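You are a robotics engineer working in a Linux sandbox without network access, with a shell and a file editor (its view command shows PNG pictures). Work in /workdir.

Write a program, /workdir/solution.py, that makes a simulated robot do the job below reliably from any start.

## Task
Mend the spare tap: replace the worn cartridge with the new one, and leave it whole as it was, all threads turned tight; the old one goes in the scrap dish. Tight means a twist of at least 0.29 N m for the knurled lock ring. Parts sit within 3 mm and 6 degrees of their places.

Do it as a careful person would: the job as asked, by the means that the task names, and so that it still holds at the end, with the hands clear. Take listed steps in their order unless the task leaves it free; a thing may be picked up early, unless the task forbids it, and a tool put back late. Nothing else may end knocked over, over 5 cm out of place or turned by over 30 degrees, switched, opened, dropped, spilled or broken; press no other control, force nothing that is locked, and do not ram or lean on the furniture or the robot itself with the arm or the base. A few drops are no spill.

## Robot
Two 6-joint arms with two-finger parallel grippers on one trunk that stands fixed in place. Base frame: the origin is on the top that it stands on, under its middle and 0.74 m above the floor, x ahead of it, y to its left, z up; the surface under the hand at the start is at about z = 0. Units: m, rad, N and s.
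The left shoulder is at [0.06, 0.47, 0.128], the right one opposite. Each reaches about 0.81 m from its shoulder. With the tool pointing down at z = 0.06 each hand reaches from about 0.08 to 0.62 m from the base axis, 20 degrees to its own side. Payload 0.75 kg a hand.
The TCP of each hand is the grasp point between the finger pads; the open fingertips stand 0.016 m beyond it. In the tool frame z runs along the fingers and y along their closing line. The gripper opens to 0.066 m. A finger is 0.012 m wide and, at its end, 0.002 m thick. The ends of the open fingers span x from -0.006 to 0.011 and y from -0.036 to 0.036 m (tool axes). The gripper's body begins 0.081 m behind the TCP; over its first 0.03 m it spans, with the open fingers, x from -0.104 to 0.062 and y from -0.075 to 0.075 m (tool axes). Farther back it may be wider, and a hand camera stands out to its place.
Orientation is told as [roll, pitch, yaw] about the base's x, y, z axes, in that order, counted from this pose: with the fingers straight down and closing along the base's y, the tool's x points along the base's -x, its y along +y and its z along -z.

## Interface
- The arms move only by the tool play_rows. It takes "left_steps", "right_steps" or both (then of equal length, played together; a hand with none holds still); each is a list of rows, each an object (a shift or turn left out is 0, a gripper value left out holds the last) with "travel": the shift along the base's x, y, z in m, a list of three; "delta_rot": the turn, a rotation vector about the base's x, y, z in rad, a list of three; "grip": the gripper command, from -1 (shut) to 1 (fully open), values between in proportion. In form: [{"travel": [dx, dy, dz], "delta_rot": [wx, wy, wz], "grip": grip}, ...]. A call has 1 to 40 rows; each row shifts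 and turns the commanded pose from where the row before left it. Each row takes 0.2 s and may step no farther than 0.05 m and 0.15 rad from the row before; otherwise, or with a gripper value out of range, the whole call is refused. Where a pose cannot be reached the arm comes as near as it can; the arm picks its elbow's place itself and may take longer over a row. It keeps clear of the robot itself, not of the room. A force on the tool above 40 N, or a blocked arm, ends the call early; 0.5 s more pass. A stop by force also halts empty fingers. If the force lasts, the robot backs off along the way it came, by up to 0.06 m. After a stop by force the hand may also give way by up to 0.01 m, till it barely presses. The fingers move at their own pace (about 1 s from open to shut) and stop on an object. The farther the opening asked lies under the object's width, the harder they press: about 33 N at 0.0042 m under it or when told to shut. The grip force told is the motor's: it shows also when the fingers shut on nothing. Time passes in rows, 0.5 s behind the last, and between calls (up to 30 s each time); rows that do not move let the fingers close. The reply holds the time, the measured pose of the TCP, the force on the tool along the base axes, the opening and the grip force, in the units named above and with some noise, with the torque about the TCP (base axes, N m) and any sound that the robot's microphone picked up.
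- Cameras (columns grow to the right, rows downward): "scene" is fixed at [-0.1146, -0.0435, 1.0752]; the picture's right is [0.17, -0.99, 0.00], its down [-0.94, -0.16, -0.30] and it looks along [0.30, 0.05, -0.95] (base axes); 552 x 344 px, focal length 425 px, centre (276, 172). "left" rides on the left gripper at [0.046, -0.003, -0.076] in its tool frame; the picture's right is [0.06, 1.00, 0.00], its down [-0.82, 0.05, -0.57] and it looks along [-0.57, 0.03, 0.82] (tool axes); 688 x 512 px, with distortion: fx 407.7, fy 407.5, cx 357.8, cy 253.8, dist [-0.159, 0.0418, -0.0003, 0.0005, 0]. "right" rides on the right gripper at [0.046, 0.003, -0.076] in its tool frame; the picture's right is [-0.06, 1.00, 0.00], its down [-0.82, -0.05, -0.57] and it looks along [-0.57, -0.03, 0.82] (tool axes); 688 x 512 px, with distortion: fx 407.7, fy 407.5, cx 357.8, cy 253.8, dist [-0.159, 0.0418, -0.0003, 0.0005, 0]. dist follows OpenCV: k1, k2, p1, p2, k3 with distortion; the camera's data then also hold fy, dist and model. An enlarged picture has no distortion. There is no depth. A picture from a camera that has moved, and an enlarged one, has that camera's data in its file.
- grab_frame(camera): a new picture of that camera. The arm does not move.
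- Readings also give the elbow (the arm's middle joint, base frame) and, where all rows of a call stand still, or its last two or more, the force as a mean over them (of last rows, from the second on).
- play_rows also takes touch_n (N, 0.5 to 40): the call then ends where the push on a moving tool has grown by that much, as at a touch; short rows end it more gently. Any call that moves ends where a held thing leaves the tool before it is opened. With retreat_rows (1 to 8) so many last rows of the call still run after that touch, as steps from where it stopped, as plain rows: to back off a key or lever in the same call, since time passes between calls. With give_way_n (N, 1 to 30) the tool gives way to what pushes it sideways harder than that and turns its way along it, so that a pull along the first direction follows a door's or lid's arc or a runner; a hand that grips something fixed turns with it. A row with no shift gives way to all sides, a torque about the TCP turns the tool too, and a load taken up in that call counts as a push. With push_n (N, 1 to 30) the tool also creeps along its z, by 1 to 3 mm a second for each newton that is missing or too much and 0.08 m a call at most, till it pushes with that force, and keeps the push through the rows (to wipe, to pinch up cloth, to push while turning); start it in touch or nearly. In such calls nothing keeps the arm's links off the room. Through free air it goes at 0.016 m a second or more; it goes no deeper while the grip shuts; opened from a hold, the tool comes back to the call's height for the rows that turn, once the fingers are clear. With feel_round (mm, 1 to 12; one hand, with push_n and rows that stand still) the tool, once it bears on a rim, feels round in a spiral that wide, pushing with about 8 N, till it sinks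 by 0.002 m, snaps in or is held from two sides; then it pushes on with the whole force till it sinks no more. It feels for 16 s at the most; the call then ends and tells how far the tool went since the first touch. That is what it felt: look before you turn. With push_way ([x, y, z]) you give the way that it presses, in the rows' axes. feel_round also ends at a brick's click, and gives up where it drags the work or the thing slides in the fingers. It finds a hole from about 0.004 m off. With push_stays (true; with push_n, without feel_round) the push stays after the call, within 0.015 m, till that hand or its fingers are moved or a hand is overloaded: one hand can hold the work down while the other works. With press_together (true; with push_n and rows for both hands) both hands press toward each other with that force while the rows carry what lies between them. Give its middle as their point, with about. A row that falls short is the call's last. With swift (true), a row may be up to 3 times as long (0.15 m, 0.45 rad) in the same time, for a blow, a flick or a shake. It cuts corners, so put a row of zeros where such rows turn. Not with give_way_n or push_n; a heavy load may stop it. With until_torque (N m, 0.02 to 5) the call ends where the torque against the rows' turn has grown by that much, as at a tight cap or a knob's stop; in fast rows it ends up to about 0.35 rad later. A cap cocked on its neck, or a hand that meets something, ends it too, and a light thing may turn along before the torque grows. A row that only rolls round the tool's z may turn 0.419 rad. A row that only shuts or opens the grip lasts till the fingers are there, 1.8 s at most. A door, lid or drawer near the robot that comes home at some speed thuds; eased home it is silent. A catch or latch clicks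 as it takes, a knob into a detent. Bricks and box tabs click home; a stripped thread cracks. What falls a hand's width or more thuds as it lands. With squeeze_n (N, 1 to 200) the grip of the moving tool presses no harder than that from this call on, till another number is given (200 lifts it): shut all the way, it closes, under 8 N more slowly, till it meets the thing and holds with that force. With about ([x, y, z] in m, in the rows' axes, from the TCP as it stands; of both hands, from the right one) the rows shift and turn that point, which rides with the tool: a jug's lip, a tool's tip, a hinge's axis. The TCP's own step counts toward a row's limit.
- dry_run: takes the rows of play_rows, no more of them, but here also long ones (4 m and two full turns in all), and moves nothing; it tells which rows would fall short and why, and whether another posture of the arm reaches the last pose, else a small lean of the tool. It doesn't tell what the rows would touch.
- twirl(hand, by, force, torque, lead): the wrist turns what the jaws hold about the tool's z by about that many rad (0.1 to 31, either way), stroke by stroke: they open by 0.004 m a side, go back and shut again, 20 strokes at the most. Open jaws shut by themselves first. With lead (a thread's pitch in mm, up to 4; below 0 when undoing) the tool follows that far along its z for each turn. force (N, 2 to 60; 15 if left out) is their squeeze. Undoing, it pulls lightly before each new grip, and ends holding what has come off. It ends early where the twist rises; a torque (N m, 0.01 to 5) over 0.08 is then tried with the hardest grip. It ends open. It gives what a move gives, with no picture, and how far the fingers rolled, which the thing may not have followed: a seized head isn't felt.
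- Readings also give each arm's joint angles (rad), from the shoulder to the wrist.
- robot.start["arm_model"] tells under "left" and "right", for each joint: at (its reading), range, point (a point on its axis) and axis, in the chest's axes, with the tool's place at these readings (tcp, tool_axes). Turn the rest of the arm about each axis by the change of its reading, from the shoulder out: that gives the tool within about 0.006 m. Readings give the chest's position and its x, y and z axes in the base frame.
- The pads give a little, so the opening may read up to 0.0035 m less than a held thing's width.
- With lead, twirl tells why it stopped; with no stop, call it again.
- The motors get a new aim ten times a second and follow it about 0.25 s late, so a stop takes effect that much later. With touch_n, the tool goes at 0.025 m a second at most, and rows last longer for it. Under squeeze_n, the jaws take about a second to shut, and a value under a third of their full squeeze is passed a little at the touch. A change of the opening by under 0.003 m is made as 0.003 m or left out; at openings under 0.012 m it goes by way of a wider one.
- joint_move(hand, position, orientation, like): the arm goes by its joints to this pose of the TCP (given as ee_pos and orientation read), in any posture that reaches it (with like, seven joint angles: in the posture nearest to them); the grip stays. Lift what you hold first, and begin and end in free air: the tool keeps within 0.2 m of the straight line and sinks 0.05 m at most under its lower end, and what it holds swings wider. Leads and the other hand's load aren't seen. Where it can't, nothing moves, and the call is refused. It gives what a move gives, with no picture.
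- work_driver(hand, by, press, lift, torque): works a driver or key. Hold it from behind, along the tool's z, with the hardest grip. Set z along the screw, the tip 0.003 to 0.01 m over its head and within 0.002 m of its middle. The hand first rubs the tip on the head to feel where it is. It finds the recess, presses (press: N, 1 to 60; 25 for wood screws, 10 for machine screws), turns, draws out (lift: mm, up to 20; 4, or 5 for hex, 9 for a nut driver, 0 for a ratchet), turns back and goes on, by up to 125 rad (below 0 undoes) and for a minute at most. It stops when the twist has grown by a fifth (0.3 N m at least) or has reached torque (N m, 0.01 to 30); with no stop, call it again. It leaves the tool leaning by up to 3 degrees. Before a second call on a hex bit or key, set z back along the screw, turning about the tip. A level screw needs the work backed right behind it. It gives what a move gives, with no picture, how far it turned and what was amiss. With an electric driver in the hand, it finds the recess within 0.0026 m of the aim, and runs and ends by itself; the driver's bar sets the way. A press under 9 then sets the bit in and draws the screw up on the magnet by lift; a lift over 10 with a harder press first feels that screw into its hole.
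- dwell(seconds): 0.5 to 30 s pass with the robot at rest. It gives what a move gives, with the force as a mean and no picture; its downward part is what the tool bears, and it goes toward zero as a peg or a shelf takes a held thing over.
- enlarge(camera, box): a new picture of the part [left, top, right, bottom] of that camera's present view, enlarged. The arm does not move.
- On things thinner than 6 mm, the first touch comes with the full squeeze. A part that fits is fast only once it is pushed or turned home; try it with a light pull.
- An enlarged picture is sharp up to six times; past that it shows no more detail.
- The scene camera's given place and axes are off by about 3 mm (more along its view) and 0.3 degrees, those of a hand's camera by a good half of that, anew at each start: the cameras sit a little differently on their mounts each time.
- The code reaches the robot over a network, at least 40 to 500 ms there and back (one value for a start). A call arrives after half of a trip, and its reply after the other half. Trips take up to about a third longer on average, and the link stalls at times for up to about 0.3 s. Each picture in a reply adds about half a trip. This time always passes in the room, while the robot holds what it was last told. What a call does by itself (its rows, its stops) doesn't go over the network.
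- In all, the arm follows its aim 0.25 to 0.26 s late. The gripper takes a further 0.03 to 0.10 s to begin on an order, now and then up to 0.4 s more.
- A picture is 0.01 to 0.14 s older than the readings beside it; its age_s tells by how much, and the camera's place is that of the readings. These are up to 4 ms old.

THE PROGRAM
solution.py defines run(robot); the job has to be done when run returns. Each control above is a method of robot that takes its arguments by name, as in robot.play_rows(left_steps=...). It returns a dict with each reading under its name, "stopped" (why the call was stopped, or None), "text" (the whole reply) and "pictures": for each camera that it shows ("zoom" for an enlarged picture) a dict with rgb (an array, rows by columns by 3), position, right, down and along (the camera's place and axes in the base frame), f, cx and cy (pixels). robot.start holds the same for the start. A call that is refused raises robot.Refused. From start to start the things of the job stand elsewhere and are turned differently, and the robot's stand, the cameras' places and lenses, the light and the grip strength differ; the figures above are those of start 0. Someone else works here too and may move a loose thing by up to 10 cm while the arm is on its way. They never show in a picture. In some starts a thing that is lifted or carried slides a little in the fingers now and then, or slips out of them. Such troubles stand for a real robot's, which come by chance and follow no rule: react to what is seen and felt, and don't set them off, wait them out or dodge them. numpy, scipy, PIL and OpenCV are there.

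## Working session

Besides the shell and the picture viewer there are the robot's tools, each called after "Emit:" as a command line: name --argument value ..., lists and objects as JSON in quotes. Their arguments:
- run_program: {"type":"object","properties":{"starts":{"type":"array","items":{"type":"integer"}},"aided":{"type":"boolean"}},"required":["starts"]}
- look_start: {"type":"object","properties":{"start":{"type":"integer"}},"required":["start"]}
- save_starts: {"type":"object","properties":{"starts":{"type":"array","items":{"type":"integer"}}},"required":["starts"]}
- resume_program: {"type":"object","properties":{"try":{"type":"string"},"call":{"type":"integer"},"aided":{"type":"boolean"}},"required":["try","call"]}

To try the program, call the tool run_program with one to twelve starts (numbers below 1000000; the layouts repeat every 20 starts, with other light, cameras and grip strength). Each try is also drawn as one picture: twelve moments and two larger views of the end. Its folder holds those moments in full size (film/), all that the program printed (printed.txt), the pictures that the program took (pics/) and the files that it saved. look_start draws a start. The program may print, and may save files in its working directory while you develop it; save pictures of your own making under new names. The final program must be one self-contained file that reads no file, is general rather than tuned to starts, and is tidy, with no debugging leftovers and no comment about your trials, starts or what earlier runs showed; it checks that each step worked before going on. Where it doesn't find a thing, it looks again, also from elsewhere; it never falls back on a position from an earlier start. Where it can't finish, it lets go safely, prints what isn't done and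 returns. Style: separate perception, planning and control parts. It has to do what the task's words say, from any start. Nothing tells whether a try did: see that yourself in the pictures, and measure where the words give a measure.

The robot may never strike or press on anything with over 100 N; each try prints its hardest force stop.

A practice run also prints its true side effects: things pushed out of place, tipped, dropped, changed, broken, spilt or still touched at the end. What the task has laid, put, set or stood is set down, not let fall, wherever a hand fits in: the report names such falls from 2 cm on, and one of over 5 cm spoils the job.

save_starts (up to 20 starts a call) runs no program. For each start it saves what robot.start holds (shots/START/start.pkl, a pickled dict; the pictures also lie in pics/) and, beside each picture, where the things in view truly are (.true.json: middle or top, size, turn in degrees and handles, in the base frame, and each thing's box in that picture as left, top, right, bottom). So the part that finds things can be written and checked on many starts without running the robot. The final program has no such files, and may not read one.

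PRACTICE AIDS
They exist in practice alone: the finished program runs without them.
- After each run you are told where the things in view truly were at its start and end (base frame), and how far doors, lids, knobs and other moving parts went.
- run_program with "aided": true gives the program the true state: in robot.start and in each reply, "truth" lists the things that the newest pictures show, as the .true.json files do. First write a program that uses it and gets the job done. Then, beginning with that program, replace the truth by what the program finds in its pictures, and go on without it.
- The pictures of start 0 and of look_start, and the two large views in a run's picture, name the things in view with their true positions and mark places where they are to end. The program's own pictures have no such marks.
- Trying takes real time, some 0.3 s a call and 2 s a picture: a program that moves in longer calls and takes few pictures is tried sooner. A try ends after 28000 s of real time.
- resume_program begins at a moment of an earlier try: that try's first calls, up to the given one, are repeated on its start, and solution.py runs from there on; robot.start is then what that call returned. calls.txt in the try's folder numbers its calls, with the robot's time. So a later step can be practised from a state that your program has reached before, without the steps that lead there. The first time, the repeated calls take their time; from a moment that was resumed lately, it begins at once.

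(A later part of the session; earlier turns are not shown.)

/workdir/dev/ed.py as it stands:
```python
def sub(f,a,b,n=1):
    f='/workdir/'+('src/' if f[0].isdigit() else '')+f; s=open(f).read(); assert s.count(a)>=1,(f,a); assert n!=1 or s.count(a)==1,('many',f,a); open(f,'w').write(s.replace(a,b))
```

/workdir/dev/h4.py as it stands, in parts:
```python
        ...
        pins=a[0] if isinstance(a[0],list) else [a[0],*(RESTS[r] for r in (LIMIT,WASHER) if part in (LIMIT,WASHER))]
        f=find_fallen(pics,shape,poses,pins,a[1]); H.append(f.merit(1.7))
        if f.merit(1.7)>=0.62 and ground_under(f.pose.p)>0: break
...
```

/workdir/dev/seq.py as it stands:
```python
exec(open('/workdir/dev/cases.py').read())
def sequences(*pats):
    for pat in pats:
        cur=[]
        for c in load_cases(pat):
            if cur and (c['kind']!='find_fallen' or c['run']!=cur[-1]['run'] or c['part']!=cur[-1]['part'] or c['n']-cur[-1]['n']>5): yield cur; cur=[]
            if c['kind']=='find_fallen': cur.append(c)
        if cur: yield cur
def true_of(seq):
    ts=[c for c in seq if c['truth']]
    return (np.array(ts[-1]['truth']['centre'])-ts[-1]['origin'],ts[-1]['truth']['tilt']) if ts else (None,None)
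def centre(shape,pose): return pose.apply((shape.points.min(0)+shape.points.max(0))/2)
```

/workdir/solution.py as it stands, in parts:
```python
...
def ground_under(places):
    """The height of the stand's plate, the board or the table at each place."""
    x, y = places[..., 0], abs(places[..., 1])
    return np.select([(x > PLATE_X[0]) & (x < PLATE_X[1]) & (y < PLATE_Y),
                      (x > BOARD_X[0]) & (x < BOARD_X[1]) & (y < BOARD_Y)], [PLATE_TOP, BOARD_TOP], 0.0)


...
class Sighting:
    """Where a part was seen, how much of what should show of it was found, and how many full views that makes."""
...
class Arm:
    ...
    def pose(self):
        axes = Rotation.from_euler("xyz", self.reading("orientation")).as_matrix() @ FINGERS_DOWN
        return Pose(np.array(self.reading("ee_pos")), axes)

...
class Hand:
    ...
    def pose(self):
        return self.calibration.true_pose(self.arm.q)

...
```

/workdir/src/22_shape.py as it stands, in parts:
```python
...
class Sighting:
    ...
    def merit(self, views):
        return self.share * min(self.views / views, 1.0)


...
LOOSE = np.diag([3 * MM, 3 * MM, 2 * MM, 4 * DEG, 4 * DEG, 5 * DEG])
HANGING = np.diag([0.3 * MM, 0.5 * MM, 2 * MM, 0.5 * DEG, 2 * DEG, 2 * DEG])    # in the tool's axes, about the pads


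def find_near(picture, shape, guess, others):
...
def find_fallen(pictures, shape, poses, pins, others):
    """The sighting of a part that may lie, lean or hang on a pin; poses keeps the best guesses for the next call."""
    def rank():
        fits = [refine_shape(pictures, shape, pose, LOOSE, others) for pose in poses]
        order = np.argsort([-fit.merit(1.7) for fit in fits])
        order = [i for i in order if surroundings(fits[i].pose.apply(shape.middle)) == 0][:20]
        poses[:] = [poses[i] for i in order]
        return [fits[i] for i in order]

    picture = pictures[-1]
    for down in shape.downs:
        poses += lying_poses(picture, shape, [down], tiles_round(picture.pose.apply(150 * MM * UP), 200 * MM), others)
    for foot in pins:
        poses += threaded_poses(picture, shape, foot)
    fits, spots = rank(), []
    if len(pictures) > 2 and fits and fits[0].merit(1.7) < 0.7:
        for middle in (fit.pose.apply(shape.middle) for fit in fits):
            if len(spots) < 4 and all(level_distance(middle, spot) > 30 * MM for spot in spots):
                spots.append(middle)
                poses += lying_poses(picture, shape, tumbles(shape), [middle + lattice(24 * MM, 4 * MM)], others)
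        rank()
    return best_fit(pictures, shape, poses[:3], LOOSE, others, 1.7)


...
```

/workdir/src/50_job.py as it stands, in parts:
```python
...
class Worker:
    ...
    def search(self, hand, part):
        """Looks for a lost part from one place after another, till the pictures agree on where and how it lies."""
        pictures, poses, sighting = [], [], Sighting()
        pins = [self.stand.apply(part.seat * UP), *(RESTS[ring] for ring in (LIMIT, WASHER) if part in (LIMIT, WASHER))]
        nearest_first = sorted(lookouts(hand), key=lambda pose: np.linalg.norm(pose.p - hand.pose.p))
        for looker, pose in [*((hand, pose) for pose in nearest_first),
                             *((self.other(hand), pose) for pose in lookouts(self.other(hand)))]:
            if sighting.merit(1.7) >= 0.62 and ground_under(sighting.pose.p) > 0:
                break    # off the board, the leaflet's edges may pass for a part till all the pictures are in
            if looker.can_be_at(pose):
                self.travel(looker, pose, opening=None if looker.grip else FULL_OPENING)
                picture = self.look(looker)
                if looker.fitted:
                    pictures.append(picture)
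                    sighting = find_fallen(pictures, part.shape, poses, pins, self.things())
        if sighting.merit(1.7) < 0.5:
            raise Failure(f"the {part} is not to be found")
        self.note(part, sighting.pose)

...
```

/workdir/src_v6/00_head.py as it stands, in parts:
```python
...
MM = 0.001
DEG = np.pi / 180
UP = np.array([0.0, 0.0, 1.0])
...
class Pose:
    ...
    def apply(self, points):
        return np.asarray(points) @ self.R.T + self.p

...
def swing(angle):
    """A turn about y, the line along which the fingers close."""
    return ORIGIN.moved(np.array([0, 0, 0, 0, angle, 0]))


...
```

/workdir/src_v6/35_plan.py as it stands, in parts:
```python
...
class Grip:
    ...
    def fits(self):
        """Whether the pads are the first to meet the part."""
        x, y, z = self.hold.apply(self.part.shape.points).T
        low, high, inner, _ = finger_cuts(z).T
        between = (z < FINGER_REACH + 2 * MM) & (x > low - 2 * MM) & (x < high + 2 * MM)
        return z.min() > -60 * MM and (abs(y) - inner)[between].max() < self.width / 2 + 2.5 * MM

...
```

```bash
cd /workdir && sed 's/f=find_fallen(pics,shape,poses,pins,a\[1\])/f=find_fallen(pics,shape,poses,pins[0],a[1])/' dev/h4.py > dev/h4old.py && export OMP_NUM_THREADS=1 SRC=src_v6 && head -20 dev/lib.py && (python3 dev/h4old.py 0 2 052 049 047 046 > /tmp/h4o_0.txt 2>&1 &) ; cd /workdir; export OMP_NUM_THREADS=1 SRC=src_v6; (python3 dev/h4old.py 1 2 052 049 047 046 > /tmp/h4o_1.txt 2>&1 &) ; sleep 560; cat /tmp/h4o_?.txt | grep -v '^ok'; cat /tmp/h4o_?.txt | wc -l
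```

```text
import glob,json,pickle,os,sys,time
for _f in sorted(glob.glob('/workdir/'+os.environ.get('SRC','src')+'/[0-8]*.py')): exec(compile(open(_f).read(),_f,'exec'))
np.set_printoptions(precision=2,suppress=True,linewidth=200)
def loadpic(f):
    d=json.load(open(f[:-3]+'json')); d['rgb']=cv2.imread(f)[...,::-1]; return Picture(d)
def bgr(p): return np.ascontiguousarray(np.clip(p.rgb,0,255).astype(np.uint8)[...,::-1])
def draw(im,uv,col=(0,255,0),r=1):
    for u in np.reshape(uv,(-1,2)):
        if np.isfinite(u).all() and abs(u).max()<4000: cv2.circle(im,(int(u[0]*8+.5),int(u[1]*8+.5)),int(r*8),col,-1,cv2.LINE_AA,3)
def sheet(ims,cols,f='/workdir/pics/z1.png',scale=1):
    ims=[cv2.resize(i,None,fx=scale,fy=scale,interpolation=cv2.INTER_AREA if scale<1 else cv2.INTER_CUBIC) for i in ims]
    H=max(i.shape[0] for i in ims);W=max(i.shape[1] for i in ims)
    ims=[np.pad(i,((0,H-i.shape[0]),(0,W-i.shape[1]),(0,0))) for i in ims]
    while len(ims)%cols: ims.append(ims[0]*0)
    cv2.imwrite(f,np.vstack([np.hstack(ims[i:i+cols]) for i in range(0,len(ims),cols)]))
def loadk(f):
    rgb,p,R,foc,c,d,m,t=pickle.load(open(f,'rb'));pic=Picture.__new__(Picture)
    pic.rgb=rgb.astype(np.float32);pic.size=np.array(rgb.shape[1::-1]);pic.pose=Pose(p,R);pic.focal=foc;pic.centre=c;pic.dist=d;pic.mask=m;pic.truth=t;pic.kept={};return pic
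def rawpic(f):
    d=json.load(open(f[:-3]+'json')); d['rgb']=np.ascontiguousarray(cv2.imread(f)[...,::-1]); return d
BAD 052 642 159 thrust ring 6/12 [ 43 220  30] 0 err 136 dtilt 71 [0.14 0.42 0.53 0.46 0.52 0.52] old 0.52 46s [-82. 169.  19.]
BAD 052 642 206 thrust ring 3/3 [ 43 220  30] 0 err 107 dtilt 45 [0.   0.21 0.64] old 0.64 7s [  4. 121.  24.]
BAD 052 643 26 handle 6/12 [ 17 296  25] 90 err 119 dtilt 27 [0.31 0.37 0.42 0.5  0.5  0.39] old 0.39 192s [135. 290.  12.]
BAD 052 646 545 heat limit ring 6/12 [111 205   5] 0 err 6 dtilt 10 [0.21 0.3  0.49 0.44 0.44 0.37] old 0.37 43s [105. 208.   6.]
BAD 052 642 140 thrust ring 6/7 [ 43 220  30] 0 err 392 dtilt 61 [0.17 0.45 0.57 0.57 0.57 0.58] old 0.58 47s [ 103. -167.   20.]
BAD 052 642 188 thrust ring 6/7 [ 43 220  30] 0 err 131 dtilt 54 [0.24 0.38 0.5  0.54 0.59 0.59] old 0.59 47s [-76. 166.  21.]
BAD 052 642 215 thrust ring 4/4 [ 43 220  30] 0 err 124 dtilt 53 [0.19 0.37 0.54 0.65] old 0.68 19s [-70. 169.  26.]
BAD 052 645 333 handle 6/12 [-17  56  36] 135 err 24 dtilt 10 [0.21 0.46 0.46 0.46 0.45 0.42] old 0.42 193s [ 2. 57. 50.]
low 052 646 59 cover dome 6/9 [-19 229  38] 90 err 1 dtilt -1 [0.33 0.55 0.51 0.61 0.61 0.61] old 0.61 118s 
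26
```

```bash
sleep 575; cat /tmp/h4o_?.txt | wc -l
```

```text
67
```

```bash
while pgrep -f h4old.py >/dev/null && [ $((++i)) -lt 56 ]; do sleep 10; done; cat /tmp/h4o_?.txt | grep -v '^ok' | sort -k2,4; cat /tmp/h4o_?.txt | wc -l
```

```text
BAD 047 607 303 handle 2/2 [-60 220  21] 176 err 386 dtilt -69 [0.36 0.41] old 0.70 24s [ 105. -129.   18.]
BAD 049 621 195 thrust ring 3/4 [ 38 236  23] 41 err 110 dtilt 30 [0.11 0.39 0.62] old 0.61 10s [-61. 189.  30.]
BAD 049 621 37 cover dome 6/12 [-199  117   20] 180 err 3 dtilt -175 [0.3  0.59 0.64 0.64 0.64 0.64] old 0.65 121s [-199.  114.   20.]
BAD 049 624 130 lock ring 2/3 [-79 146  20] 180 err 194 dtilt -178 [0.25 0.62] old 1.00 5s [ -0.   1. 121.]
low 049 628 41 cover dome 6/12 [-32 375  20] 0 err 1 dtilt 2 [0.26 0.37 0.34 0.34 0.37 0.61] old 0.93 122s 
BAD 052 642 140 thrust ring 6/7 [ 43 220  30] 0 err 392 dtilt 61 [0.17 0.45 0.57 0.57 0.57 0.58] old 0.58 47s [ 103. -167.   20.]
BAD 052 642 159 thrust ring 6/12 [ 43 220  30] 0 err 136 dtilt 71 [0.14 0.42 0.53 0.46 0.52 0.52] old 0.52 46s [-82. 169.  19.]
BAD 052 642 188 thrust ring 6/7 [ 43 220  30] 0 err 131 dtilt 54 [0.24 0.38 0.5  0.54 0.59 0.59] old 0.59 47s [-76. 166.  21.]
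BAD 052 642 206 thrust ring 3/3 [ 43 220  30] 0 err 107 dtilt 45 [0.   0.21 0.64] old 0.64 7s [  4. 121.  24.]
BAD 052 642 215 thrust ring 4/4 [ 43 220  30] 0 err 124 dtilt 53 [0.19 0.37 0.54 0.65] old 0.68 19s [-70. 169.  26.]
BAD 052 643 26 handle 6/12 [ 17 296  25] 90 err 119 dtilt 27 [0.31 0.37 0.42 0.5  0.5  0.39] old 0.39 192s [135. 290.  12.]
BAD 052 645 333 handle 6/12 [-17  56  36] 135 err 24 dtilt 10 [0.21 0.46 0.46 0.46 0.45 0.42] old 0.42 193s [ 2. 57. 50.]
BAD 052 646 545 heat limit ring 6/12 [111 205   5] 0 err 6 dtilt 10 [0.21 0.3  0.49 0.44 0.44 0.37] old 0.37 43s [105. 208.   6.]
low 052 646 59 cover dome 6/9 [-19 229  38] 90 err 1 dtilt -1 [0.33 0.55 0.51 0.61 0.61 0.61] old 0.61 118s 
low 052 649 104 cover dome 6/9 [-26 227  38] 90 err 1 dtilt -1 [0.42 0.58 0.59 0.59 0.55 0.55] old 0.55 105s 
BAD 052 654 150 new cartridge 6/12 [ 126 -170   18] 90 err 40 dtilt 3 [0.27 0.28 0.48 0.48 0.45 0.43] old 0.43 45s [  90. -188.   17.]
90
```

```bash
cd /workdir && python3 - <<'E'
exec(open('dev/ed.py').read())
sub('22_shape.py','''    picture = pictures[-1]
    for down in shape.downs:
''','''    picture, thorough = pictures[-1], len(pictures) > 2
    for down in (*shape.downs, *(PROPPED if thorough else ())):
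''')
sub('22_shape.py','if len(pictures) > 2 and fits and fits[0].merit(1.7) < 0.7:','if thorough and fits and fits[0].merit(1.7) < 0.7:')
sub('22_shape.py','''HANGING = np.diag([0.3 * MM, 0.5 * MM, 2 * MM, 0.5 * DEG, 2 * DEG, 2 * DEG])    # in the tool's axes, about the pads
''','''HANGING = np.diag([0.3 * MM, 0.5 * MM, 2 * MM, 0.5 * DEG, 2 * DEG, 2 * DEG])    # in the tool's axes, about the pads
PROPPED = [swing(-tilt * DEG).apply(-UP) for tilt in (20, 58, 74, 158)]    # points down when a part leans on something
''')
E
export OMP_NUM_THREADS=1
(python3 dev/h4.py 0 2 052 049 047 046 > /tmp/h4_0.txt 2>&1 &) ; (python3 dev/h4.py 1 2 052 049 047 046 > /tmp/h4_1.txt 2>&1 &) ; sleep 575; cat /tmp/h4_?.txt | grep -v '^ok'; cat /tmp/h4_?.txt | wc -l
```

```text
BAD 052 643 26 handle 6/12 [ 17 296  25] 90 err 391 dtilt -5 [0.31 0.37 0.55 0.51 0.55 0.48] old 0.39 218s [-54. -89.  30.]
BAD 052 646 545 heat limit ring 6/12 [111 205   5] 0 err 21 dtilt 66 [0.18 0.3  0.35 0.37 0.37 0.33] old 0.37 38s [ 99. 215.  19.]
BAD 052 642 188 thrust ring 3/7 [ 43 220  30] 0 err 4 dtilt 21 [0.24 0.38 0.63] old 0.50 13s [ 44. 220.  26.]
low 052 646 59 cover dome 6/9 [-19 229  38] 90 err 0 dtilt -1 [0.33 0.55 0.55 0.61 0.62 0.62] old 0.61 100s 
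low 052 649 104 cover dome 6/9 [-26 227  38] 90 err 1 dtilt -1 [0.42 0.58 0.59 0.59 0.55 0.55] old 0.55 111s 
34
```

```bash
while pgrep -f h4.py >/dev/null && [ $((++i)) -lt 56 ]; do sleep 10; done; cat /tmp/h4_?.txt | grep -v '^ok' | sort -k2,4; cat /tmp/h4_?.txt | wc -l
```

```text
BAD 047 607 303 handle 2/2 [-60 220  21] 176 err 386 dtilt -69 [0.36 0.41] old 0.70 22s [ 105. -129.   18.]
BAD 049 621 195 thrust ring 3/4 [ 38 236  23] 41 err 110 dtilt 30 [0.11 0.39 0.62] old 0.61 15s [-61. 189.  30.]
BAD 049 621 37 cover dome 6/12 [-199  117   20] 180 err 3 dtilt -175 [0.3  0.59 0.64 0.64 0.64 0.64] old 0.65 95s [-199.  114.   20.]
BAD 049 624 130 lock ring 2/3 [-79 146  20] 180 err 194 dtilt -178 [0.25 0.62] old 1.00 4s [ -0.   1. 121.]
low 049 628 41 cover dome 6/12 [-32 375  20] 0 err 1 dtilt 2 [0.26 0.37 0.35 0.34 0.37 0.61] old 0.93 82s 
BAD 049 636 52 heat limit ring 3/4 [ 27 117  19] 22 err 1 dtilt -13 [0.4  0.59 0.64] old 0.59 9s [ 27. 118.  18.]
BAD 052 642 188 thrust ring 3/7 [ 43 220  30] 0 err 4 dtilt 21 [0.24 0.38 0.63] old 0.50 13s [ 44. 220.  26.]
BAD 052 643 26 handle 6/12 [ 17 296  25] 90 err 391 dtilt -5 [0.31 0.37 0.55 0.51 0.55 0.48] old 0.39 218s [-54. -89.  30.]
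BAD 052 646 545 heat limit ring 6/12 [111 205   5] 0 err 21 dtilt 66 [0.18 0.3  0.35 0.37 0.37 0.33] old 0.37 38s [ 99. 215.  19.]
low 052 646 59 cover dome 6/9 [-19 229  38] 90 err 0 dtilt -1 [0.33 0.55 0.55 0.61 0.62 0.62] old 0.61 100s 
low 052 649 104 cover dome 6/9 [-26 227  38] 90 err 1 dtilt -1 [0.42 0.58 0.59 0.59 0.55 0.55] old 0.55 111s 
BAD 052 654 150 new cartridge 6/12 [ 126 -170   18] 90 err 40 dtilt 3 [0.27 0.28 0.48 0.48 0.45 0.43] old 0.43 47s [  90. -188.   17.]
90
```

```bash
cd /workdir && python3 - <<'E'
exec(open('dev/ed.py').read())
sub('50_job.py','''            if sighting.merit(1.7) >= 0.62 and ground_under(sighting.pose.p) > 0:
''','''            if sighting.merit(1.7) >= enough and ground_under(sighting.pose.p) > 0:
''')
sub('50_job.py','''        pictures, poses, sighting = [], [], Sighting()
''','''        pictures, poses, sighting, enough = [], [], Sighting(), min(0.62 + 0.04 * len(self.mishaps), 0.75)
''')
E
cat src/*.py > solution.py; python3 dev/lint.py solution.py; cp -r src src_v7; awk 'length>120' solution.py | head; wc -l solution.py
```

```text
unused def run
blank mm
blank remembered
blank Solid
blank Calibration
blank across
blank Link
blank Worker
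blank Job
dups [] undefined []
2179 lines
2178 solution.py
```

Emit:
run_program --starts '[708,709,710,711,712,713,714,715,716,717,718,719]'

```text
start 708: the program ran to its end; ended at 670 s after 291 calls; force stops 0; side effects: none; picture: runs/053_start708/film.png
truly, at the start (base frame, m): new cartridge middle [0.268, -0.155, 0.047], turned -60.0 degrees; cover dome middle [0.223, 0.03, 0.129], turned -90.0 degrees; tap handle middle [0.19, 0.03, 0.168], turned -90.0 degrees; scrap dish inside top [0.168, -0.245, 0.013], turned -90.0 degrees; scrap dish middle [0.168, -0.245, 0.022], turned -90.0 degrees; trap leaflet middle [0.667, 0.462, 0.133], turned -90.0 degrees; tap leaflet middle [0.45, -0.019, 0.133], turned -88.0 degrees; tap stand middle [0.231, 0.003, 0.065], turned -90.0 degrees; tap parts board middle [0.208, 0.03, 0.01], turned -90.0 degrees; yellow t-shirt middle [0.369, -0.507, 0.037], its own corners (two of the hem, then the upper outer ends) [[0.373, -0.586, 0.006], [0.365, -0.514, 0.006], [0.467, -0.458, 0.006], [0.292, -0.562, 0.006]], the middle of its top edge [0.392, -0.423, 0.01], 21% lying open; washing basket middle [0.378, -0.51, 0.04], turned 0.0 degrees
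truly, at the end (base frame, m): cover dome middle [0.222, 0.03, 0.129], turned -90.0 degrees; tap handle middle [0.189, 0.031, 0.168], turned -91.0 degrees; worn cartridge middle [0.169, -0.244, 0.051], turned -90.0 degrees; scrap dish inside top [0.168, -0.245, 0.013], turned -90.0 degrees; scrap dish middle [0.168, -0.245, 0.022], turned -90.0 degrees; yellow t-shirt middle [0.369, -0.507, 0.037], its own corners (two of the hem, then the upper outer ends) [[0.373, -0.586, 0.006], [0.365, -0.514, 0.006], [0.467, -0.458, 0.006], [0.292, -0.562, 0.006]], the middle of its top edge [0.392, -0.423, 0.01], 21% lying open; washing basket middle [0.378, -0.51, 0.04], turned 0.0 degrees; tap stand middle [0.23, 0.003, 0.065], turned -90.0 degrees; tap leaflet middle [0.45, -0.019, 0.133], turned -88.0 degrees; tap parts board middle [0.208, 0.03, 0.01], turned -90.0 degrees; trap leaflet middle [0.667, 0.462, 0.133], turned -90.0 degrees
The lock ring is tight: the wrist read 0.60 N m.
The tap is mended and the worn cartridge is in the scrap dish.

start 709: the program ran to its end; ended at 674 s after 292 calls; force stops 0; side effects: none; picture: runs/053_start709/film.png
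truly, at the start (base frame, m): new cartridge middle [0.268, -0.155, 0.047], turned -60.0 degrees; cover dome middle [0.223, 0.03, 0.129], turned -90.0 degrees; tap handle middle [0.19, 0.03, 0.168], turned -90.0 degrees; scrap dish inside top [0.168, -0.245, 0.013], turned -90.0 degrees; scrap dish middle [0.168, -0.245, 0.022], turned -90.0 degrees; tap leaflet middle [0.444, -0.006, 0.133], turned -93.0 degrees; trap leaflet middle [0.667, 0.462, 0.133], turned -90.0 degrees; tap stand middle [0.231, 0.003, 0.065], turned -90.0 degrees; tap parts board middle [0.208, 0.03, 0.01], turned -90.0 degrees; yellow t-shirt middle [0.369, -0.507, 0.037], its own corners (two of the hem, then the upper outer ends) [[0.373, -0.586, 0.006], [0.365, -0.514, 0.006], [0.467, -0.458, 0.006], [0.292, -0.562, 0.006]], the middle of its top edge [0.392, -0.423, 0.01], 21% lying open; washing basket middle [0.378, -0.51, 0.04], turned 0.0 degrees
truly, at the end (base frame, m): cover dome middle [0.223, 0.029, 0.129], turned -90.0 degrees; tap handle middle [0.19, 0.03, 0.168], turned -90.0 degrees; worn cartridge middle [0.168, -0.245, 0.051], turned -90.0 degrees; scrap dish inside top [0.168, -0.245, 0.013], turned -90.0 degrees; scrap dish middle [0.168, -0.245, 0.022], turned -90.0 degrees; yellow t-shirt middle [0.369, -0.507, 0.037], its own corners (two of the hem, then the upper outer ends) [[0.373, -0.586, 0.006], [0.365, -0.514, 0.006], [0.467, -0.458, 0.006], [0.292, -0.562, 0.006]], the middle of its top edge [0.392, -0.423, 0.01], 21% lying open; washing basket middle [0.378, -0.51, 0.04], turned 0.0 degrees; tap stand middle [0.231, 0.002, 0.065], turned -90.0 degrees; tap leaflet middle [0.444, -0.006, 0.133], turned -93.0 degrees; tap parts board middle [0.208,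 0.03, 0.01], turned -90.0 degrees; trap leaflet middle [0.667, 0.462, 0.133], turned -90.0 degrees
The lock ring is tight: the wrist read 0.54 N m.
The tap is mended and the worn cartridge is in the scrap dish.

start 710: the program ran to its end; ended at 495 s after 162 calls; force stops 0; side effects: none; picture: runs/053_start710/film.png
truly, at the start (base frame, m): new cartridge middle [0.268, -0.155, 0.047], turned -60.0 degrees; cover dome middle [0.223, 0.03, 0.129], turned -90.0 degrees; tap handle middle [0.19, 0.03, 0.168], turned -90.0 degrees; scrap dish inside top [0.168, -0.245, 0.013], turned -90.0 degrees; scrap dish middle [0.168, -0.245, 0.022], turned -90.0 degrees; tap stand middle [0.231, 0.003, 0.065], turned -90.0 degrees; tap leaflet middle [0.458, 0.07, 0.133], turned -90.0 degrees; tap parts board middle [0.208, 0.03, 0.01], turned -90.0 degrees; yellow t-shirt middle [0.369, -0.507, 0.037], its own corners (two of the hem, then the upper outer ends) [[0.373, -0.586, 0.006], [0.365, -0.514, 0.006], [0.467, -0.458, 0.006], [0.292, -0.562, 0.006]], the middle of its top edge [0.392, -0.423, 0.01], 21% lying open; trap leaflet middle [0.667, 0.462, 0.133], turned -90.0 degrees; washing basket middle [0.378, -0.51, 0.04], turned 0.0 degrees
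truly, at the end (base frame, m): new cartridge middle [0.325, -0.147, 0.018], turned -173.0 degrees; thrust ring middle [0.267, 0.313, 0.021], turned -90.0 degrees; heat limit ring middle [0.268, 0.244, 0.023], turned -90.0 degrees; knurled lock ring middle [0.177, 0.333, 0.02], turned 149.0 degrees; cover dome middle [0.188, 0.265, 0.029], turned -90.0 degrees; tap handle middle [0.174, 0.194, 0.025], turned -90.0 degrees; worn cartridge middle [0.169, -0.243, 0.051], turned -89.0 degrees; scrap dish inside top [0.168, -0.245, 0.013], turned -90.0 degrees; scrap dish middle [0.168, -0.245, 0.022], turned -90.0 degrees; yellow t-shirt middle [0.369, -0.507, 0.037], its own corners (two of the hem, then the upper outer ends) [[0.373, -0.586, 0.006], [0.365, -0.514, 0.006], [0.467, -0.458, 0.006], [0.292, -0.562, 0.006]], the middle of its top edge [0.392, -0.423, 0.01], 21% lying open; washing basket middle [0.378, -0.51, 0.04], turned 0.0 degrees; tap stand middle [0.23, 0.003, 0.065], turned -90.0 degrees; tap leaflet middle [0.458, 0.07, 0.133], turned -90.0 degrees; tap parts board middle [0.208, 0.03, 0.01], turned -90.0 degrees; trap leaflet middle [0.667, 0.462, 0.133], turned -90.0 degrees
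Trying again: the right hand was stopped on its way.
Stopped, because the new cartridge is not to be found. Not done: fit the new cartridge; put back the thrust ring; put back the lock ring; put back the heat limit ring; put back the cover dome; put back the handle; take the hands away.

start 711: the program ran to its end; ended at 654 s after 297 calls; force stops 0; side effects: none; picture: runs/053_start711/film.png
truly, at the start (base frame, m): new cartridge middle [0.218, -0.205, 0.047], turned -60.0 degrees; cover dome middle [0.173, -0.02, 0.129], turned -90.0 degrees; tap handle middle [0.14, -0.02, 0.168], turned -90.0 degrees; scrap dish inside top [0.118, -0.295, 0.013], turned -90.0 degrees; yellow t-shirt middle [0.319, -0.557, 0.037], its own corners (two of the hem, then the upper outer ends) [[0.323, -0.636, 0.006], [0.315, -0.564, 0.006], [0.417, -0.508, 0.006], [0.242, -0.612, 0.006]], the middle of its top edge [0.342, -0.473, 0.01], 21% lying open; scrap dish middle [0.118, -0.295, 0.022], turned -90.0 degrees; washing basket middle [0.328, -0.56, 0.04], turned 0.0 degrees; tap leaflet middle [0.391, -0.05, 0.133], turned -85.0 degrees; trap leaflet middle [0.617, 0.412, 0.133], turned -90.0 degrees; tap stand middle [0.181, -0.047, 0.065], turned -90.0 degrees
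truly, at the end (base frame, m): cover dome middle [0.173, -0.02, 0.129], turned -90.0 degrees; tap handle middle [0.14, -0.02, 0.168], turned -90.0 degrees; worn cartridge middle [0.118, -0.294, 0.051], turned -90.0 degrees; scrap dish inside top [0.118, -0.295, 0.013], turned -90.0 degrees; scrap dish middle [0.118, -0.295, 0.022], turned -90.0 degrees; yellow t-shirt middle [0.319, -0.557, 0.037], its own corners (two of the hem, then the upper outer ends) [[0.323, -0.636, 0.006], [0.315, -0.564, 0.006], [0.417, -0.508, 0.006], [0.242, -0.612, 0.006]], the middle of its top edge [0.342, -0.473, 0.01], 21% lying open; washing basket middle [0.328, -0.56, 0.04], turned 0.0 degrees; tap stand middle [0.181, -0.047, 0.065], turned -90.0 degrees; tap leaflet middle [0.391, -0.05, 0.133], turned -85.0 degrees; tap parts board middle [0.158, -0.02, 0.01], turned -90.0 degrees; trap leaflet middle [0.617, 0.412, 0.133], turned -90.0 degrees
The lock ring is tight: the wrist read 0.50 N m.
The tap is mended and the worn cartridge is in the scrap dish.

start 712: the program ran to its end; ended at 681 s after 298 calls; force stops 0; side effects: none; picture: runs/053_start712/film.png
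truly, at the start (base frame, m): new cartridge middle [0.268, -0.155, 0.047], turned -60.0 degrees; cover dome middle [0.223, 0.03, 0.129], turned -90.0 degrees; tap handle middle [0.19, 0.03, 0.168], turned -90.0 degrees; scrap dish inside top [0.168, -0.245, 0.013], turned -90.0 degrees; scrap dish middle [0.168, -0.245, 0.022], turned -90.0 degrees; tap stand middle [0.231, 0.003, 0.065], turned -90.0 degrees; tap leaflet middle [0.427, 0.045, 0.133], turned -90.0 degrees; tap parts board middle [0.208, 0.03, 0.01], turned -90.0 degrees; yellow t-shirt middle [0.369, -0.507, 0.037], its own corners (two of the hem, then the upper outer ends) [[0.373, -0.586, 0.006], [0.365, -0.514, 0.006], [0.467, -0.458, 0.006], [0.292, -0.562, 0.006]], the middle of its top edge [0.392, -0.423, 0.01], 21% lying open; washing basket middle [0.378, -0.51, 0.04], turned 0.0 degrees; trap leaflet middle [0.667, 0.462, 0.133], turned -90.0 degrees
truly, at the end (base frame, m): cover dome middle [0.222, 0.029, 0.129], turned -90.0 degrees; tap handle middle [0.189, 0.03, 0.168], turned -90.0 degrees; worn cartridge middle [0.168, -0.242, 0.051], turned -90.0 degrees; scrap dish inside top [0.168, -0.245, 0.013], turned -90.0 degrees; scrap dish middle [0.168, -0.245, 0.022], turned -90.0 degrees; yellow t-shirt middle [0.369, -0.507, 0.037], its own corners (two of the hem, then the upper outer ends) [[0.373, -0.586, 0.006], [0.365, -0.514, 0.006], [0.467, -0.458, 0.006], [0.292, -0.562, 0.006]], the middle of its top edge [0.392, -0.423, 0.01], 21% lying open; washing basket middle [0.378, -0.51, 0.04], turned 0.0 degrees; tap stand middle [0.23, 0.003, 0.065], turned -90.0 degrees; tap leaflet middle [0.427, 0.045, 0.133], turned -90.0 degrees; tap parts board middle [0.208, 0.03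, 0.01], turned -90.0 degrees; trap leaflet middle [0.667, 0.462, 0.133], turned -90.0 degrees
The lock ring is tight: the wrist read 0.52 N m.
The tap is mended and the worn cartridge is in the scrap dish.

start 713: the program ran to its end; ended at 743 s after 329 calls; force stops 0; side effects: none; picture: runs/053_start713/film.png
truly, at the start (base frame, m): new cartridge middle [0.268, -0.155, 0.047], turned -60.0 degrees; cover dome middle [0.223, 0.03, 0.129], turned -90.0 degrees; tap handle middle [0.19, 0.03, 0.168], turned -90.0 degrees; scrap dish inside top [0.168, -0.245, 0.013], turned -90.0 degrees; scrap dish middle [0.168, -0.245, 0.022], turned -90.0 degrees; tap stand middle [0.231, 0.003, 0.065], turned -90.0 degrees; tap leaflet middle [0.442, 0.073, 0.133], turned -86.0 degrees; tap parts board middle [0.208, 0.03, 0.01], turned -90.0 degrees; yellow t-shirt middle [0.369, -0.507, 0.037], its own corners (two of the hem, then the upper outer ends) [[0.373, -0.586, 0.006], [0.365, -0.514, 0.006], [0.467, -0.458, 0.006], [0.292, -0.562, 0.006]], the middle of its top edge [0.392, -0.423, 0.01], 21% lying open; trap leaflet middle [0.667, 0.462, 0.133], turned -90.0 degrees; washing basket middle [0.378, -0.51, 0.04], turned 0.0 degrees
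truly, at the end (base frame, m): cover dome middle [0.223, 0.029, 0.129], turned -90.0 degrees; tap handle middle [0.19, 0.029, 0.168], turned -90.0 degrees; worn cartridge middle [0.167, -0.244, 0.051], turned -89.0 degrees; scrap dish inside top [0.168, -0.245, 0.013], turned -90.0 degrees; scrap dish middle [0.168, -0.245, 0.022], turned -90.0 degrees; yellow t-shirt middle [0.369, -0.507, 0.037], its own corners (two of the hem, then the upper outer ends) [[0.373, -0.586, 0.006], [0.365, -0.514, 0.006], [0.467, -0.458, 0.006], [0.292, -0.562, 0.006]], the middle of its top edge [0.392, -0.423, 0.01], 21% lying open; washing basket middle [0.378, -0.51, 0.04], turned 0.0 degrees; tap stand middle [0.231, 0.002, 0.065], turned -90.0 degrees; tap leaflet middle [0.442, 0.073, 0.133], turned -86.0 degrees; tap parts board middle [0.208, 0.03, 0.01], turned -90.0 degrees; trap leaflet middle [0.667, 0.462, 0.133], turned -90.0 degrees
Trying again: the new cartridge does not go down.
The lock ring is tight: the wrist read 0.51 N m.
Trying again: the cover dome is not where it should be.
The tap is mended and the worn cartridge is in the scrap dish.

start 714: the program ran to its end; ended at 793 s after 339 calls; force stops 0; side effects: none; picture: runs/053_start714/film.png
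truly, at the start (base frame, m): new cartridge middle [0.218, -0.205, 0.047], turned -60.0 degrees; cover dome middle [0.173, -0.02, 0.129], turned -90.0 degrees; tap handle middle [0.14, -0.02, 0.168], turned -90.0 degrees; scrap dish inside top [0.118, -0.295, 0.013], turned -90.0 degrees; yellow t-shirt middle [0.319, -0.557, 0.037], its own corners (two of the hem, then the upper outer ends) [[0.323, -0.636, 0.006], [0.315, -0.564, 0.006], [0.417, -0.508, 0.006], [0.242, -0.612, 0.006]], the middle of its top edge [0.342, -0.473, 0.01], 21% lying open; washing basket middle [0.328, -0.56, 0.04], turned 0.0 degrees; scrap dish middle [0.118, -0.295, 0.022], turned -90.0 degrees; trap leaflet middle [0.617, 0.412, 0.133], turned -90.0 degrees
truly, at the end (base frame, m): cover dome middle [0.174, -0.021, 0.129], turned -90.0 degrees; tap handle middle [0.14, -0.021, 0.168], turned -90.0 degrees; worn cartridge middle [0.118, -0.295, 0.051], turned -90.0 degrees; scrap dish inside top [0.118, -0.295, 0.013], turned -90.0 degrees; scrap dish middle [0.118, -0.295, 0.022], turned -90.0 degrees; yellow t-shirt middle [0.319, -0.557, 0.037], its own corners (two of the hem, then the upper outer ends) [[0.323, -0.636, 0.006], [0.315, -0.564, 0.006], [0.417, -0.508, 0.006], [0.242, -0.612, 0.006]], the middle of its top edge [0.342, -0.473, 0.01], 21% lying open; washing basket middle [0.328, -0.56, 0.04], turned 0.0 degrees; tap leaflet middle [0.39, 0.066, 0.133], turned -88.0 degrees; tap stand middle [0.181, -0.048, 0.065], turned -90.0 degrees; tap parts board middle [0.158, -0.02, 0.01], turned -90.0 degrees; trap leaflet middle [0.617, 0.412, 0.133], turned -90.0 degrees
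The lock ring is tight: the wrist read 0.57 N m.
The tap is mended and the worn cartridge is in the scrap dish.

start 715: the program ran to its end; ended at 652 s after 305 calls; force stops 0; side effects: none; picture: runs/053_start715/film.png
truly, at the start (base frame, m): new cartridge middle [0.268, -0.155, 0.047], turned -60.0 degrees; cover dome middle [0.223, 0.03, 0.129], turned -90.0 degrees; tap handle middle [0.19, 0.03, 0.168], turned -90.0 degrees; scrap dish inside top [0.168, -0.245, 0.013], turned -90.0 degrees; tap stand middle [0.231, 0.003, 0.065], turned -90.0 degrees; tap leaflet middle [0.452, 0.002, 0.133], turned -91.0 degrees; tap parts board middle [0.208, 0.03, 0.01], turned -90.0 degrees; scrap dish middle [0.168, -0.245, 0.022], turned -90.0 degrees; yellow t-shirt middle [0.369, -0.507, 0.037], its own corners (two of the hem, then the upper outer ends) [[0.373, -0.586, 0.006], [0.365, -0.514, 0.006], [0.467, -0.458, 0.006], [0.292, -0.562, 0.006]], the middle of its top edge [0.392, -0.423, 0.01], 21% lying open; filter leaflet middle [0.667, 0.03, 0.133], turned -90.0 degrees; washing basket middle [0.378, -0.51, 0.04], turned 0.0 degrees
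truly, at the end (base frame, m): cover dome middle [0.223, 0.03, 0.129], turned -90.0 degrees; tap handle middle [0.189, 0.03, 0.168], turned -90.0 degrees; worn cartridge middle [0.167, -0.245, 0.051], turned -90.0 degrees; scrap dish inside top [0.168, -0.245, 0.013], turned -90.0 degrees; scrap dish middle [0.168, -0.245, 0.022], turned -90.0 degrees; yellow t-shirt middle [0.369, -0.507, 0.037], its own corners (two of the hem, then the upper outer ends) [[0.373, -0.586, 0.006], [0.365, -0.514, 0.006], [0.467, -0.458, 0.006], [0.292, -0.562, 0.006]], the middle of its top edge [0.392, -0.423, 0.01], 21% lying open; washing basket middle [0.378, -0.51, 0.04], turned 0.0 degrees; tap stand middle [0.23, 0.002, 0.065], turned -90.0 degrees; tap parts board middle [0.208, 0.03, 0.01], turned -90.0 degrees; tap leaflet middle [0.452, 0.002, 0.133], turned -91.0 degrees; trap leaflet middle [0.667, 0.462, 0.133], turned -90.0 degrees
The lock ring is tight: the wrist read 0.56 N m.
The tap is mended and the worn cartridge is in the scrap dish.

start 716: the program ran to its end; ended at 706 s after 314 calls; force stops 0; side effects: none; picture: runs/053_start716/film.png
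truly, at the start (base frame, m): new cartridge middle [0.218, -0.205, 0.047], turned -60.0 degrees; cover dome middle [0.173, -0.02, 0.129], turned -90.0 degrees; tap handle middle [0.14, -0.02, 0.168], turned -90.0 degrees; scrap dish inside top [0.118, -0.295, 0.013], turned -90.0 degrees; yellow t-shirt middle [0.319, -0.557, 0.037], its own corners (two of the hem, then the upper outer ends) [[0.323, -0.636, 0.006], [0.315, -0.564, 0.006], [0.417, -0.508, 0.006], [0.242, -0.612, 0.006]], the middle of its top edge [0.342, -0.473, 0.01], 21% lying open; washing basket middle [0.328, -0.56, 0.04], turned 0.0 degrees; trap leaflet middle [0.617, 0.412, 0.133], turned -90.0 degrees; scrap dish middle [0.118, -0.295, 0.022], turned -90.0 degrees
truly, at the end (base frame, m): cover dome middle [0.173, -0.021, 0.129], turned -90.0 degrees; tap handle middle [0.141, -0.019, 0.168], turned -94.0 degrees; worn cartridge middle [0.118, -0.292, 0.051], turned -90.0 degrees; scrap dish inside top [0.118, -0.295, 0.013], turned -90.0 degrees; scrap dish middle [0.118, -0.295, 0.022], turned -90.0 degrees; yellow t-shirt middle [0.319, -0.557, 0.037], its own corners (two of the hem, then the upper outer ends) [[0.323, -0.636, 0.006], [0.315, -0.564, 0.006], [0.417, -0.508, 0.006], [0.242, -0.612, 0.006]], the middle of its top edge [0.342, -0.473, 0.01], 21% lying open; washing basket middle [0.328, -0.56, 0.04], turned 0.0 degrees; tap stand middle [0.181, -0.048, 0.065], turned -90.0 degrees; tap leaflet middle [0.387, -0.063, 0.133], turned -92.0 degrees; tap parts board middle [0.158, -0.021, 0.01], turned -90.0 degrees; trap leaflet middle [0.617, 0.412, 0.133], turned -90.0 degrees
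The lock ring is tight: the wrist read 0.51 N m.
The tap is mended and the worn cartridge is in the scrap dish.

start 717: the program ran to its end; ended at 986 s after 538 calls; force stops 0; side effects: none; picture: runs/053_start717/film.png
truly, at the start (base frame, m): new cartridge middle [0.268, -0.155, 0.047], turned -60.0 degrees; cover dome middle [0.223, 0.03, 0.129], turned -90.0 degrees; tap handle middle [0.19, 0.03, 0.168], turned -90.0 degrees; scrap dish inside top [0.168, -0.245, 0.013], turned -90.0 degrees; scrap dish middle [0.168, -0.245, 0.022], turned -90.0 degrees; tap stand middle [0.231, 0.003, 0.065], turned -90.0 degrees; tap leaflet middle [0.442, 0.011, 0.133], turned -86.0 degrees; tap parts board middle [0.208, 0.03, 0.01], turned -90.0 degrees; yellow t-shirt middle [0.369, -0.507, 0.037], its own corners (two of the hem, then the upper outer ends) [[0.373, -0.586, 0.006], [0.365, -0.514, 0.006], [0.467, -0.458, 0.006], [0.292, -0.562, 0.006]], the middle of its top edge [0.392, -0.423, 0.01], 21% lying open; washing basket middle [0.378, -0.51, 0.04], turned 0.0 degrees; trap leaflet middle [0.667, 0.462, 0.133], turned -90.0 degrees
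truly, at the end (base frame, m): new cartridge middle [0.221, 0.034, 0.133], turned -118.0 degrees; thrust ring middle [0.222, 0.033, 0.133], turned 176.0 degrees; heat limit ring middle [0.268, 0.245, 0.023], turned -90.0 degrees; knurled lock ring middle [0.221, 0.034, 0.127], turned 140.0 degrees; cover dome middle [0.188, 0.266, 0.029], turned -90.0 degrees; tap handle middle [0.174, 0.198, 0.025], turned -90.0 degrees; worn cartridge middle [0.167, -0.244, 0.051], turned -90.0 degrees; scrap dish inside top [0.168, -0.244, 0.013], turned -90.0 degrees; scrap dish middle [0.168, -0.244, 0.022], turned -90.0 degrees; yellow t-shirt middle [0.369, -0.507, 0.037], its own corners (two of the hem, then the upper outer ends) [[0.373, -0.586, 0.006], [0.365, -0.514, 0.006], [0.467, -0.458, 0.006], [0.292, -0.562, 0.006]], the middle of its top edge [0.392, -0.423, 0.01], 21% lying open; washing basket middle [0.378, -0.51, 0.04], turned 0.0 degrees; tap stand middle [0.229, 0.007, 0.065], turned -91.0 degrees; tap parts board middle [0.207, 0.032, 0.01], turned -90.0 degrees; tap leaflet middle [0.442, 0.011, 0.133], turned -86.0 degrees; trap leaflet middle [0.667, 0.462, 0.133], turned -90.0 degrees
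Trying again: the thrust ring does not go down.
The lock ring is tight: the wrist read 0.46 N m.
Trying again: the lock ring does not turn.
The lock ring is tight: the wrist read 0.48 N m.
Trying again: the lock ring does not turn.
The lock ring is tight: the wrist read 0.46 N m.
Trying again: the lock ring does not turn.
The lock ring is tight: the wrist read 0.49 N m.
Trying again: the lock ring does not turn.
The lock ring is tight: the wrist read 0.46 N m.
Trying again: the lock ring does not turn.
The lock ring is tight: the wrist read 0.47 N m.
Trying again: the lock ring does not turn.
The lock ring is tight: the wrist read 0.43 N m.
Trying again: the lock ring does not turn.
Stopped, because it went wrong again and again. Not done: put back the lock ring; put back the heat limit ring; put back the cover dome; put back the handle; take the hands away.

start 718: the program ran to its end; ended at 722 s after 293 calls; force stops 0; side effects: none; picture: runs/053_start718/film.png
truly, at the start (base frame, m): new cartridge middle [0.218, -0.205, 0.047], turned -60.0 degrees; cover dome middle [0.173, -0.02, 0.129], turned -90.0 degrees; tap handle middle [0.14, -0.02, 0.168], turned -90.0 degrees; scrap dish inside top [0.118, -0.295, 0.013], turned -90.0 degrees; yellow t-shirt middle [0.319, -0.557, 0.037], its own corners (two of the hem, then the upper outer ends) [[0.323, -0.636, 0.006], [0.315, -0.564, 0.006], [0.417, -0.508, 0.006], [0.242, -0.612, 0.006]], the middle of its top edge [0.342, -0.473, 0.01], 21% lying open; scrap dish middle [0.118, -0.295, 0.022], turned -90.0 degrees; washing basket middle [0.328, -0.56, 0.04], turned 0.0 degrees; trap leaflet middle [0.617, 0.412, 0.133], turned -90.0 degrees
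truly, at the end (base frame, m): cover dome middle [0.173, -0.02, 0.129], turned -90.0 degrees; tap handle middle [0.14, -0.02, 0.168], turned -90.0 degrees; worn cartridge middle [0.119, -0.294, 0.051], turned -90.0 degrees; scrap dish inside top [0.118, -0.295, 0.013], turned -90.0 degrees; scrap dish middle [0.118, -0.295, 0.022], turned -90.0 degrees; yellow t-shirt middle [0.319, -0.557, 0.037], its own corners (two of the hem, then the upper outer ends) [[0.323, -0.636, 0.006], [0.315, -0.564, 0.006], [0.417, -0.508, 0.006], [0.242, -0.612, 0.006]], the middle of its top edge [0.342, -0.473, 0.01], 21% lying open; washing basket middle [0.328, -0.56, 0.04], turned 0.0 degrees; tap leaflet middle [0.393, 0.039, 0.133], turned -92.0 degrees; tap stand middle [0.18, -0.047, 0.065], turned -90.0 degrees; tap parts board middle [0.158, -0.02, 0.01], turned -90.0 degrees; trap leaflet middle [0.617, 0.412, 0.133], turned -90.0 degrees
The lock ring is tight: the wrist read 0.52 N m.
The tap is mended and the worn cartridge is in the scrap dish.

start 719: the program ran to its end; ended at 692 s after 307 calls; force stops 0; side effects: none; picture: runs/053_start719/film.png
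truly, at the start (base frame, m): new cartridge middle [0.268, -0.155, 0.047], turned -60.0 degrees; cover dome middle [0.223, 0.03, 0.129], turned -90.0 degrees; tap handle middle [0.19, 0.03, 0.168], turned -90.0 degrees; scrap dish inside top [0.168, -0.245, 0.013], turned -90.0 degrees; scrap dish middle [0.168, -0.245, 0.022], turned -90.0 degrees; tap leaflet middle [0.435, -0.014, 0.133], turned -90.0 degrees; tap stand middle [0.231, 0.003, 0.065], turned -90.0 degrees; tap parts board middle [0.208, 0.03, 0.01], turned -90.0 degrees; yellow t-shirt middle [0.369, -0.507, 0.037], its own corners (two of the hem, then the upper outer ends) [[0.373, -0.586, 0.006], [0.365, -0.514, 0.006], [0.467, -0.458, 0.006], [0.292, -0.562, 0.006]], the middle of its top edge [0.392, -0.423, 0.01], 21% lying open; washing basket middle [0.378, -0.51, 0.04], turned 0.0 degrees; trap leaflet middle [0.667, 0.462, 0.133], turned -90.0 degrees
truly, at the end (base frame, m): cover dome middle [0.223, 0.031, 0.129], turned -90.0 degrees; tap handle middle [0.189, 0.031, 0.168], turned -91.0 degrees; worn cartridge middle [0.168, -0.244, 0.051], turned -90.0 degrees; scrap dish inside top [0.168, -0.245, 0.013], turned -90.0 degrees; scrap dish middle [0.168, -0.245, 0.022], turned -90.0 degrees; yellow t-shirt middle [0.369, -0.507, 0.037], its own corners (two of the hem, then the upper outer ends) [[0.373, -0.586, 0.006], [0.365, -0.514, 0.006], [0.467, -0.458, 0.006], [0.292, -0.562, 0.006]], the middle of its top edge [0.392, -0.423, 0.01], 21% lying open; washing basket middle [0.378, -0.51, 0.04], turned 0.0 degrees; tap stand middle [0.23, 0.004, 0.065], turned -90.0 degrees; tap leaflet middle [0.435, -0.014, 0.133], turned -90.0 degrees; tap parts board middle [0.208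, 0.03, 0.01], turned -90.0 degrees; trap leaflet middle [0.667, 0.462, 0.133], turned -90.0 degrees
The lock ring is tight: the wrist read 0.52 N m.
The tap is mended and the worn cartridge is in the scrap dish.
```

```bash
cd /workdir && ls runs/053_start717 runs/053_start717/pics | head -120; sed -n 120,215p runs/053_start717/calls.txt | cut -c1-200
```

```text
runs/053_start717:
calls.txt
film
film.png
pics
printed.txt
solution.py

runs/053_start717/pics:
000_left.json
000_left.png
000_right.json
000_right.png
000_scene.json
000_scene.png
005_right.json
005_right.png
008_right.json
008_right.png
012_left.json
012_left.png
014_left.json
014_left.png
017_left.json
017_left.png
027_left.json
027_left.png
035_left.json
035_left.png
038_left.json
038_left.png
046_left.json
046_left.png
054_left.json
054_left.png
057_left.json
057_left.png
065_left.json
065_left.png
073_left.json
073_left.png
076_left.json
076_left.png
113_left.json
113_left.png
123_left.json
123_left.png
125_left.json
125_left.png
132_left.json
132_left.png
139_left.json
139_left.png
142_right.json
142_right.png
150_right.json
150_right.png
156_right.json
156_right.png
159_right.json
159_right.png
166_right.json
166_right.png
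178_right.json
178_right.png
179_left.json
179_left.png
186_left.json
186_left.png
201_left.json
201_left.png
220_left.json
220_left.png
223_left.json
223_left.png
229_left.json
229_left.png
237_left.json
237_left.png
282_left.json
282_left.png
315_left.json
315_left.png
327_left.json
327_left.png
360_left.json
360_left.png
371_left.json
371_left.png
403_left.json
403_left.png
415_left.json
415_left.png
449_left.json
449_left.png
461_left.json
461_left.png
493_left.json
493_left.png
506_left.json
506_left.png
538_left.json
538_left.png
551_left.json
551_left.png
583_left.json
583_left.png
120 274.5 s play_rows
121 276.3 s play_rows
122 277.9 s play_rows
123 281.1 s play_rows
124 281.3 s grab_frame
125 285.6 s play_rows
126 285.6 s grab_frame
127 288.5 s play_rows
128 291.1 s play_rows
129 292.7 s play_rows
130 296.5 s play_rows
131 300.9 s play_rows
132 300.9 s grab_frame
133 303.4 s play_rows
134 305.4 s play_rows
135 307.0 s play_rows
136 308.4 s play_rows
137 310.6 s play_rows
138 312.8 s play_rows
139 315.0 s play_rows
140 317.0 s play_rows
141 318.6 s play_rows
142 321.8 s play_rows
143 322.0 s grab_frame
144 322.6 s grab_frame
145 326.1 s play_rows
146 328.1 s play_rows
147 331.0 s play_rows
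148 335.1 s play_rows
149 339.5 s play_rows
150 339.6 s grab_frame
151 341.8 s play_rows
152 344.4 s play_rows
153 345.9 s play_rows
154 348.1 s play_rows
155 350.4 s play_rows
156 352.6 s play_rows
157 356.8 s play_rows
158 359.0 s play_rows
159 361.2 s play_rows
160 367.0 s play_rows
161 369.2 s play_rows
162 372.0 s play_rows
163 374.1 s play_rows
164 374.2 s grab_frame
165 377.1 s play_rows
166 378.7 s play_rows
167 380.3 s play_rows
168 381.9 s play_rows
169 384.1 s play_rows
170 386.3 s play_rows
171 388.4 s play_rows
172 390.5 s play_rows
173 392.2 s play_rows
174 396.4 s play_rows
175 398.3 s play_rows
176 404.1 s play_rows
177 405.9 s play_rows
178 407.9 s play_rows
179 411.3 s play_rows
180 413.7 s play_rows
181 413.8 s grab_frame
182 419.4 s play_rows
183 419.5 s grab_frame
184 421.6 s play_rows
185 424.6 s play_rows
186 426.5 s play_rows
187 429.5 s play_rows
188 434.2 s play_rows
189 434.3 s grab_frame
190 436.2 s play_rows
191 439.3 s play_rows
192 440.6 s play_rows
193 442.9 s play_rows
194 444.8 s play_rows
195 448.3 s play_rows
196 448.4 s grab_frame
197 455.1 s play_rows
198 458.1 s play_rows
199 459.7 s play_rows
200 461.6 s play_rows
201 462.6 s play_rows
202 465.1 s play_rows
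203 467.8 s play_rows
204 470.3 s play_rows
205 473.0 s play_rows
206 476.2 s play_rows
207 478.0 s play_rows
208 479.6 s play_rows
209 481.5 s play_rows
210 482.6 s play_rows
211 485.2 s play_rows
212 488.6 s play_rows
213 489.4 s play_rows
214 490.3 s play_rows
215 491.1 s play_rows
```

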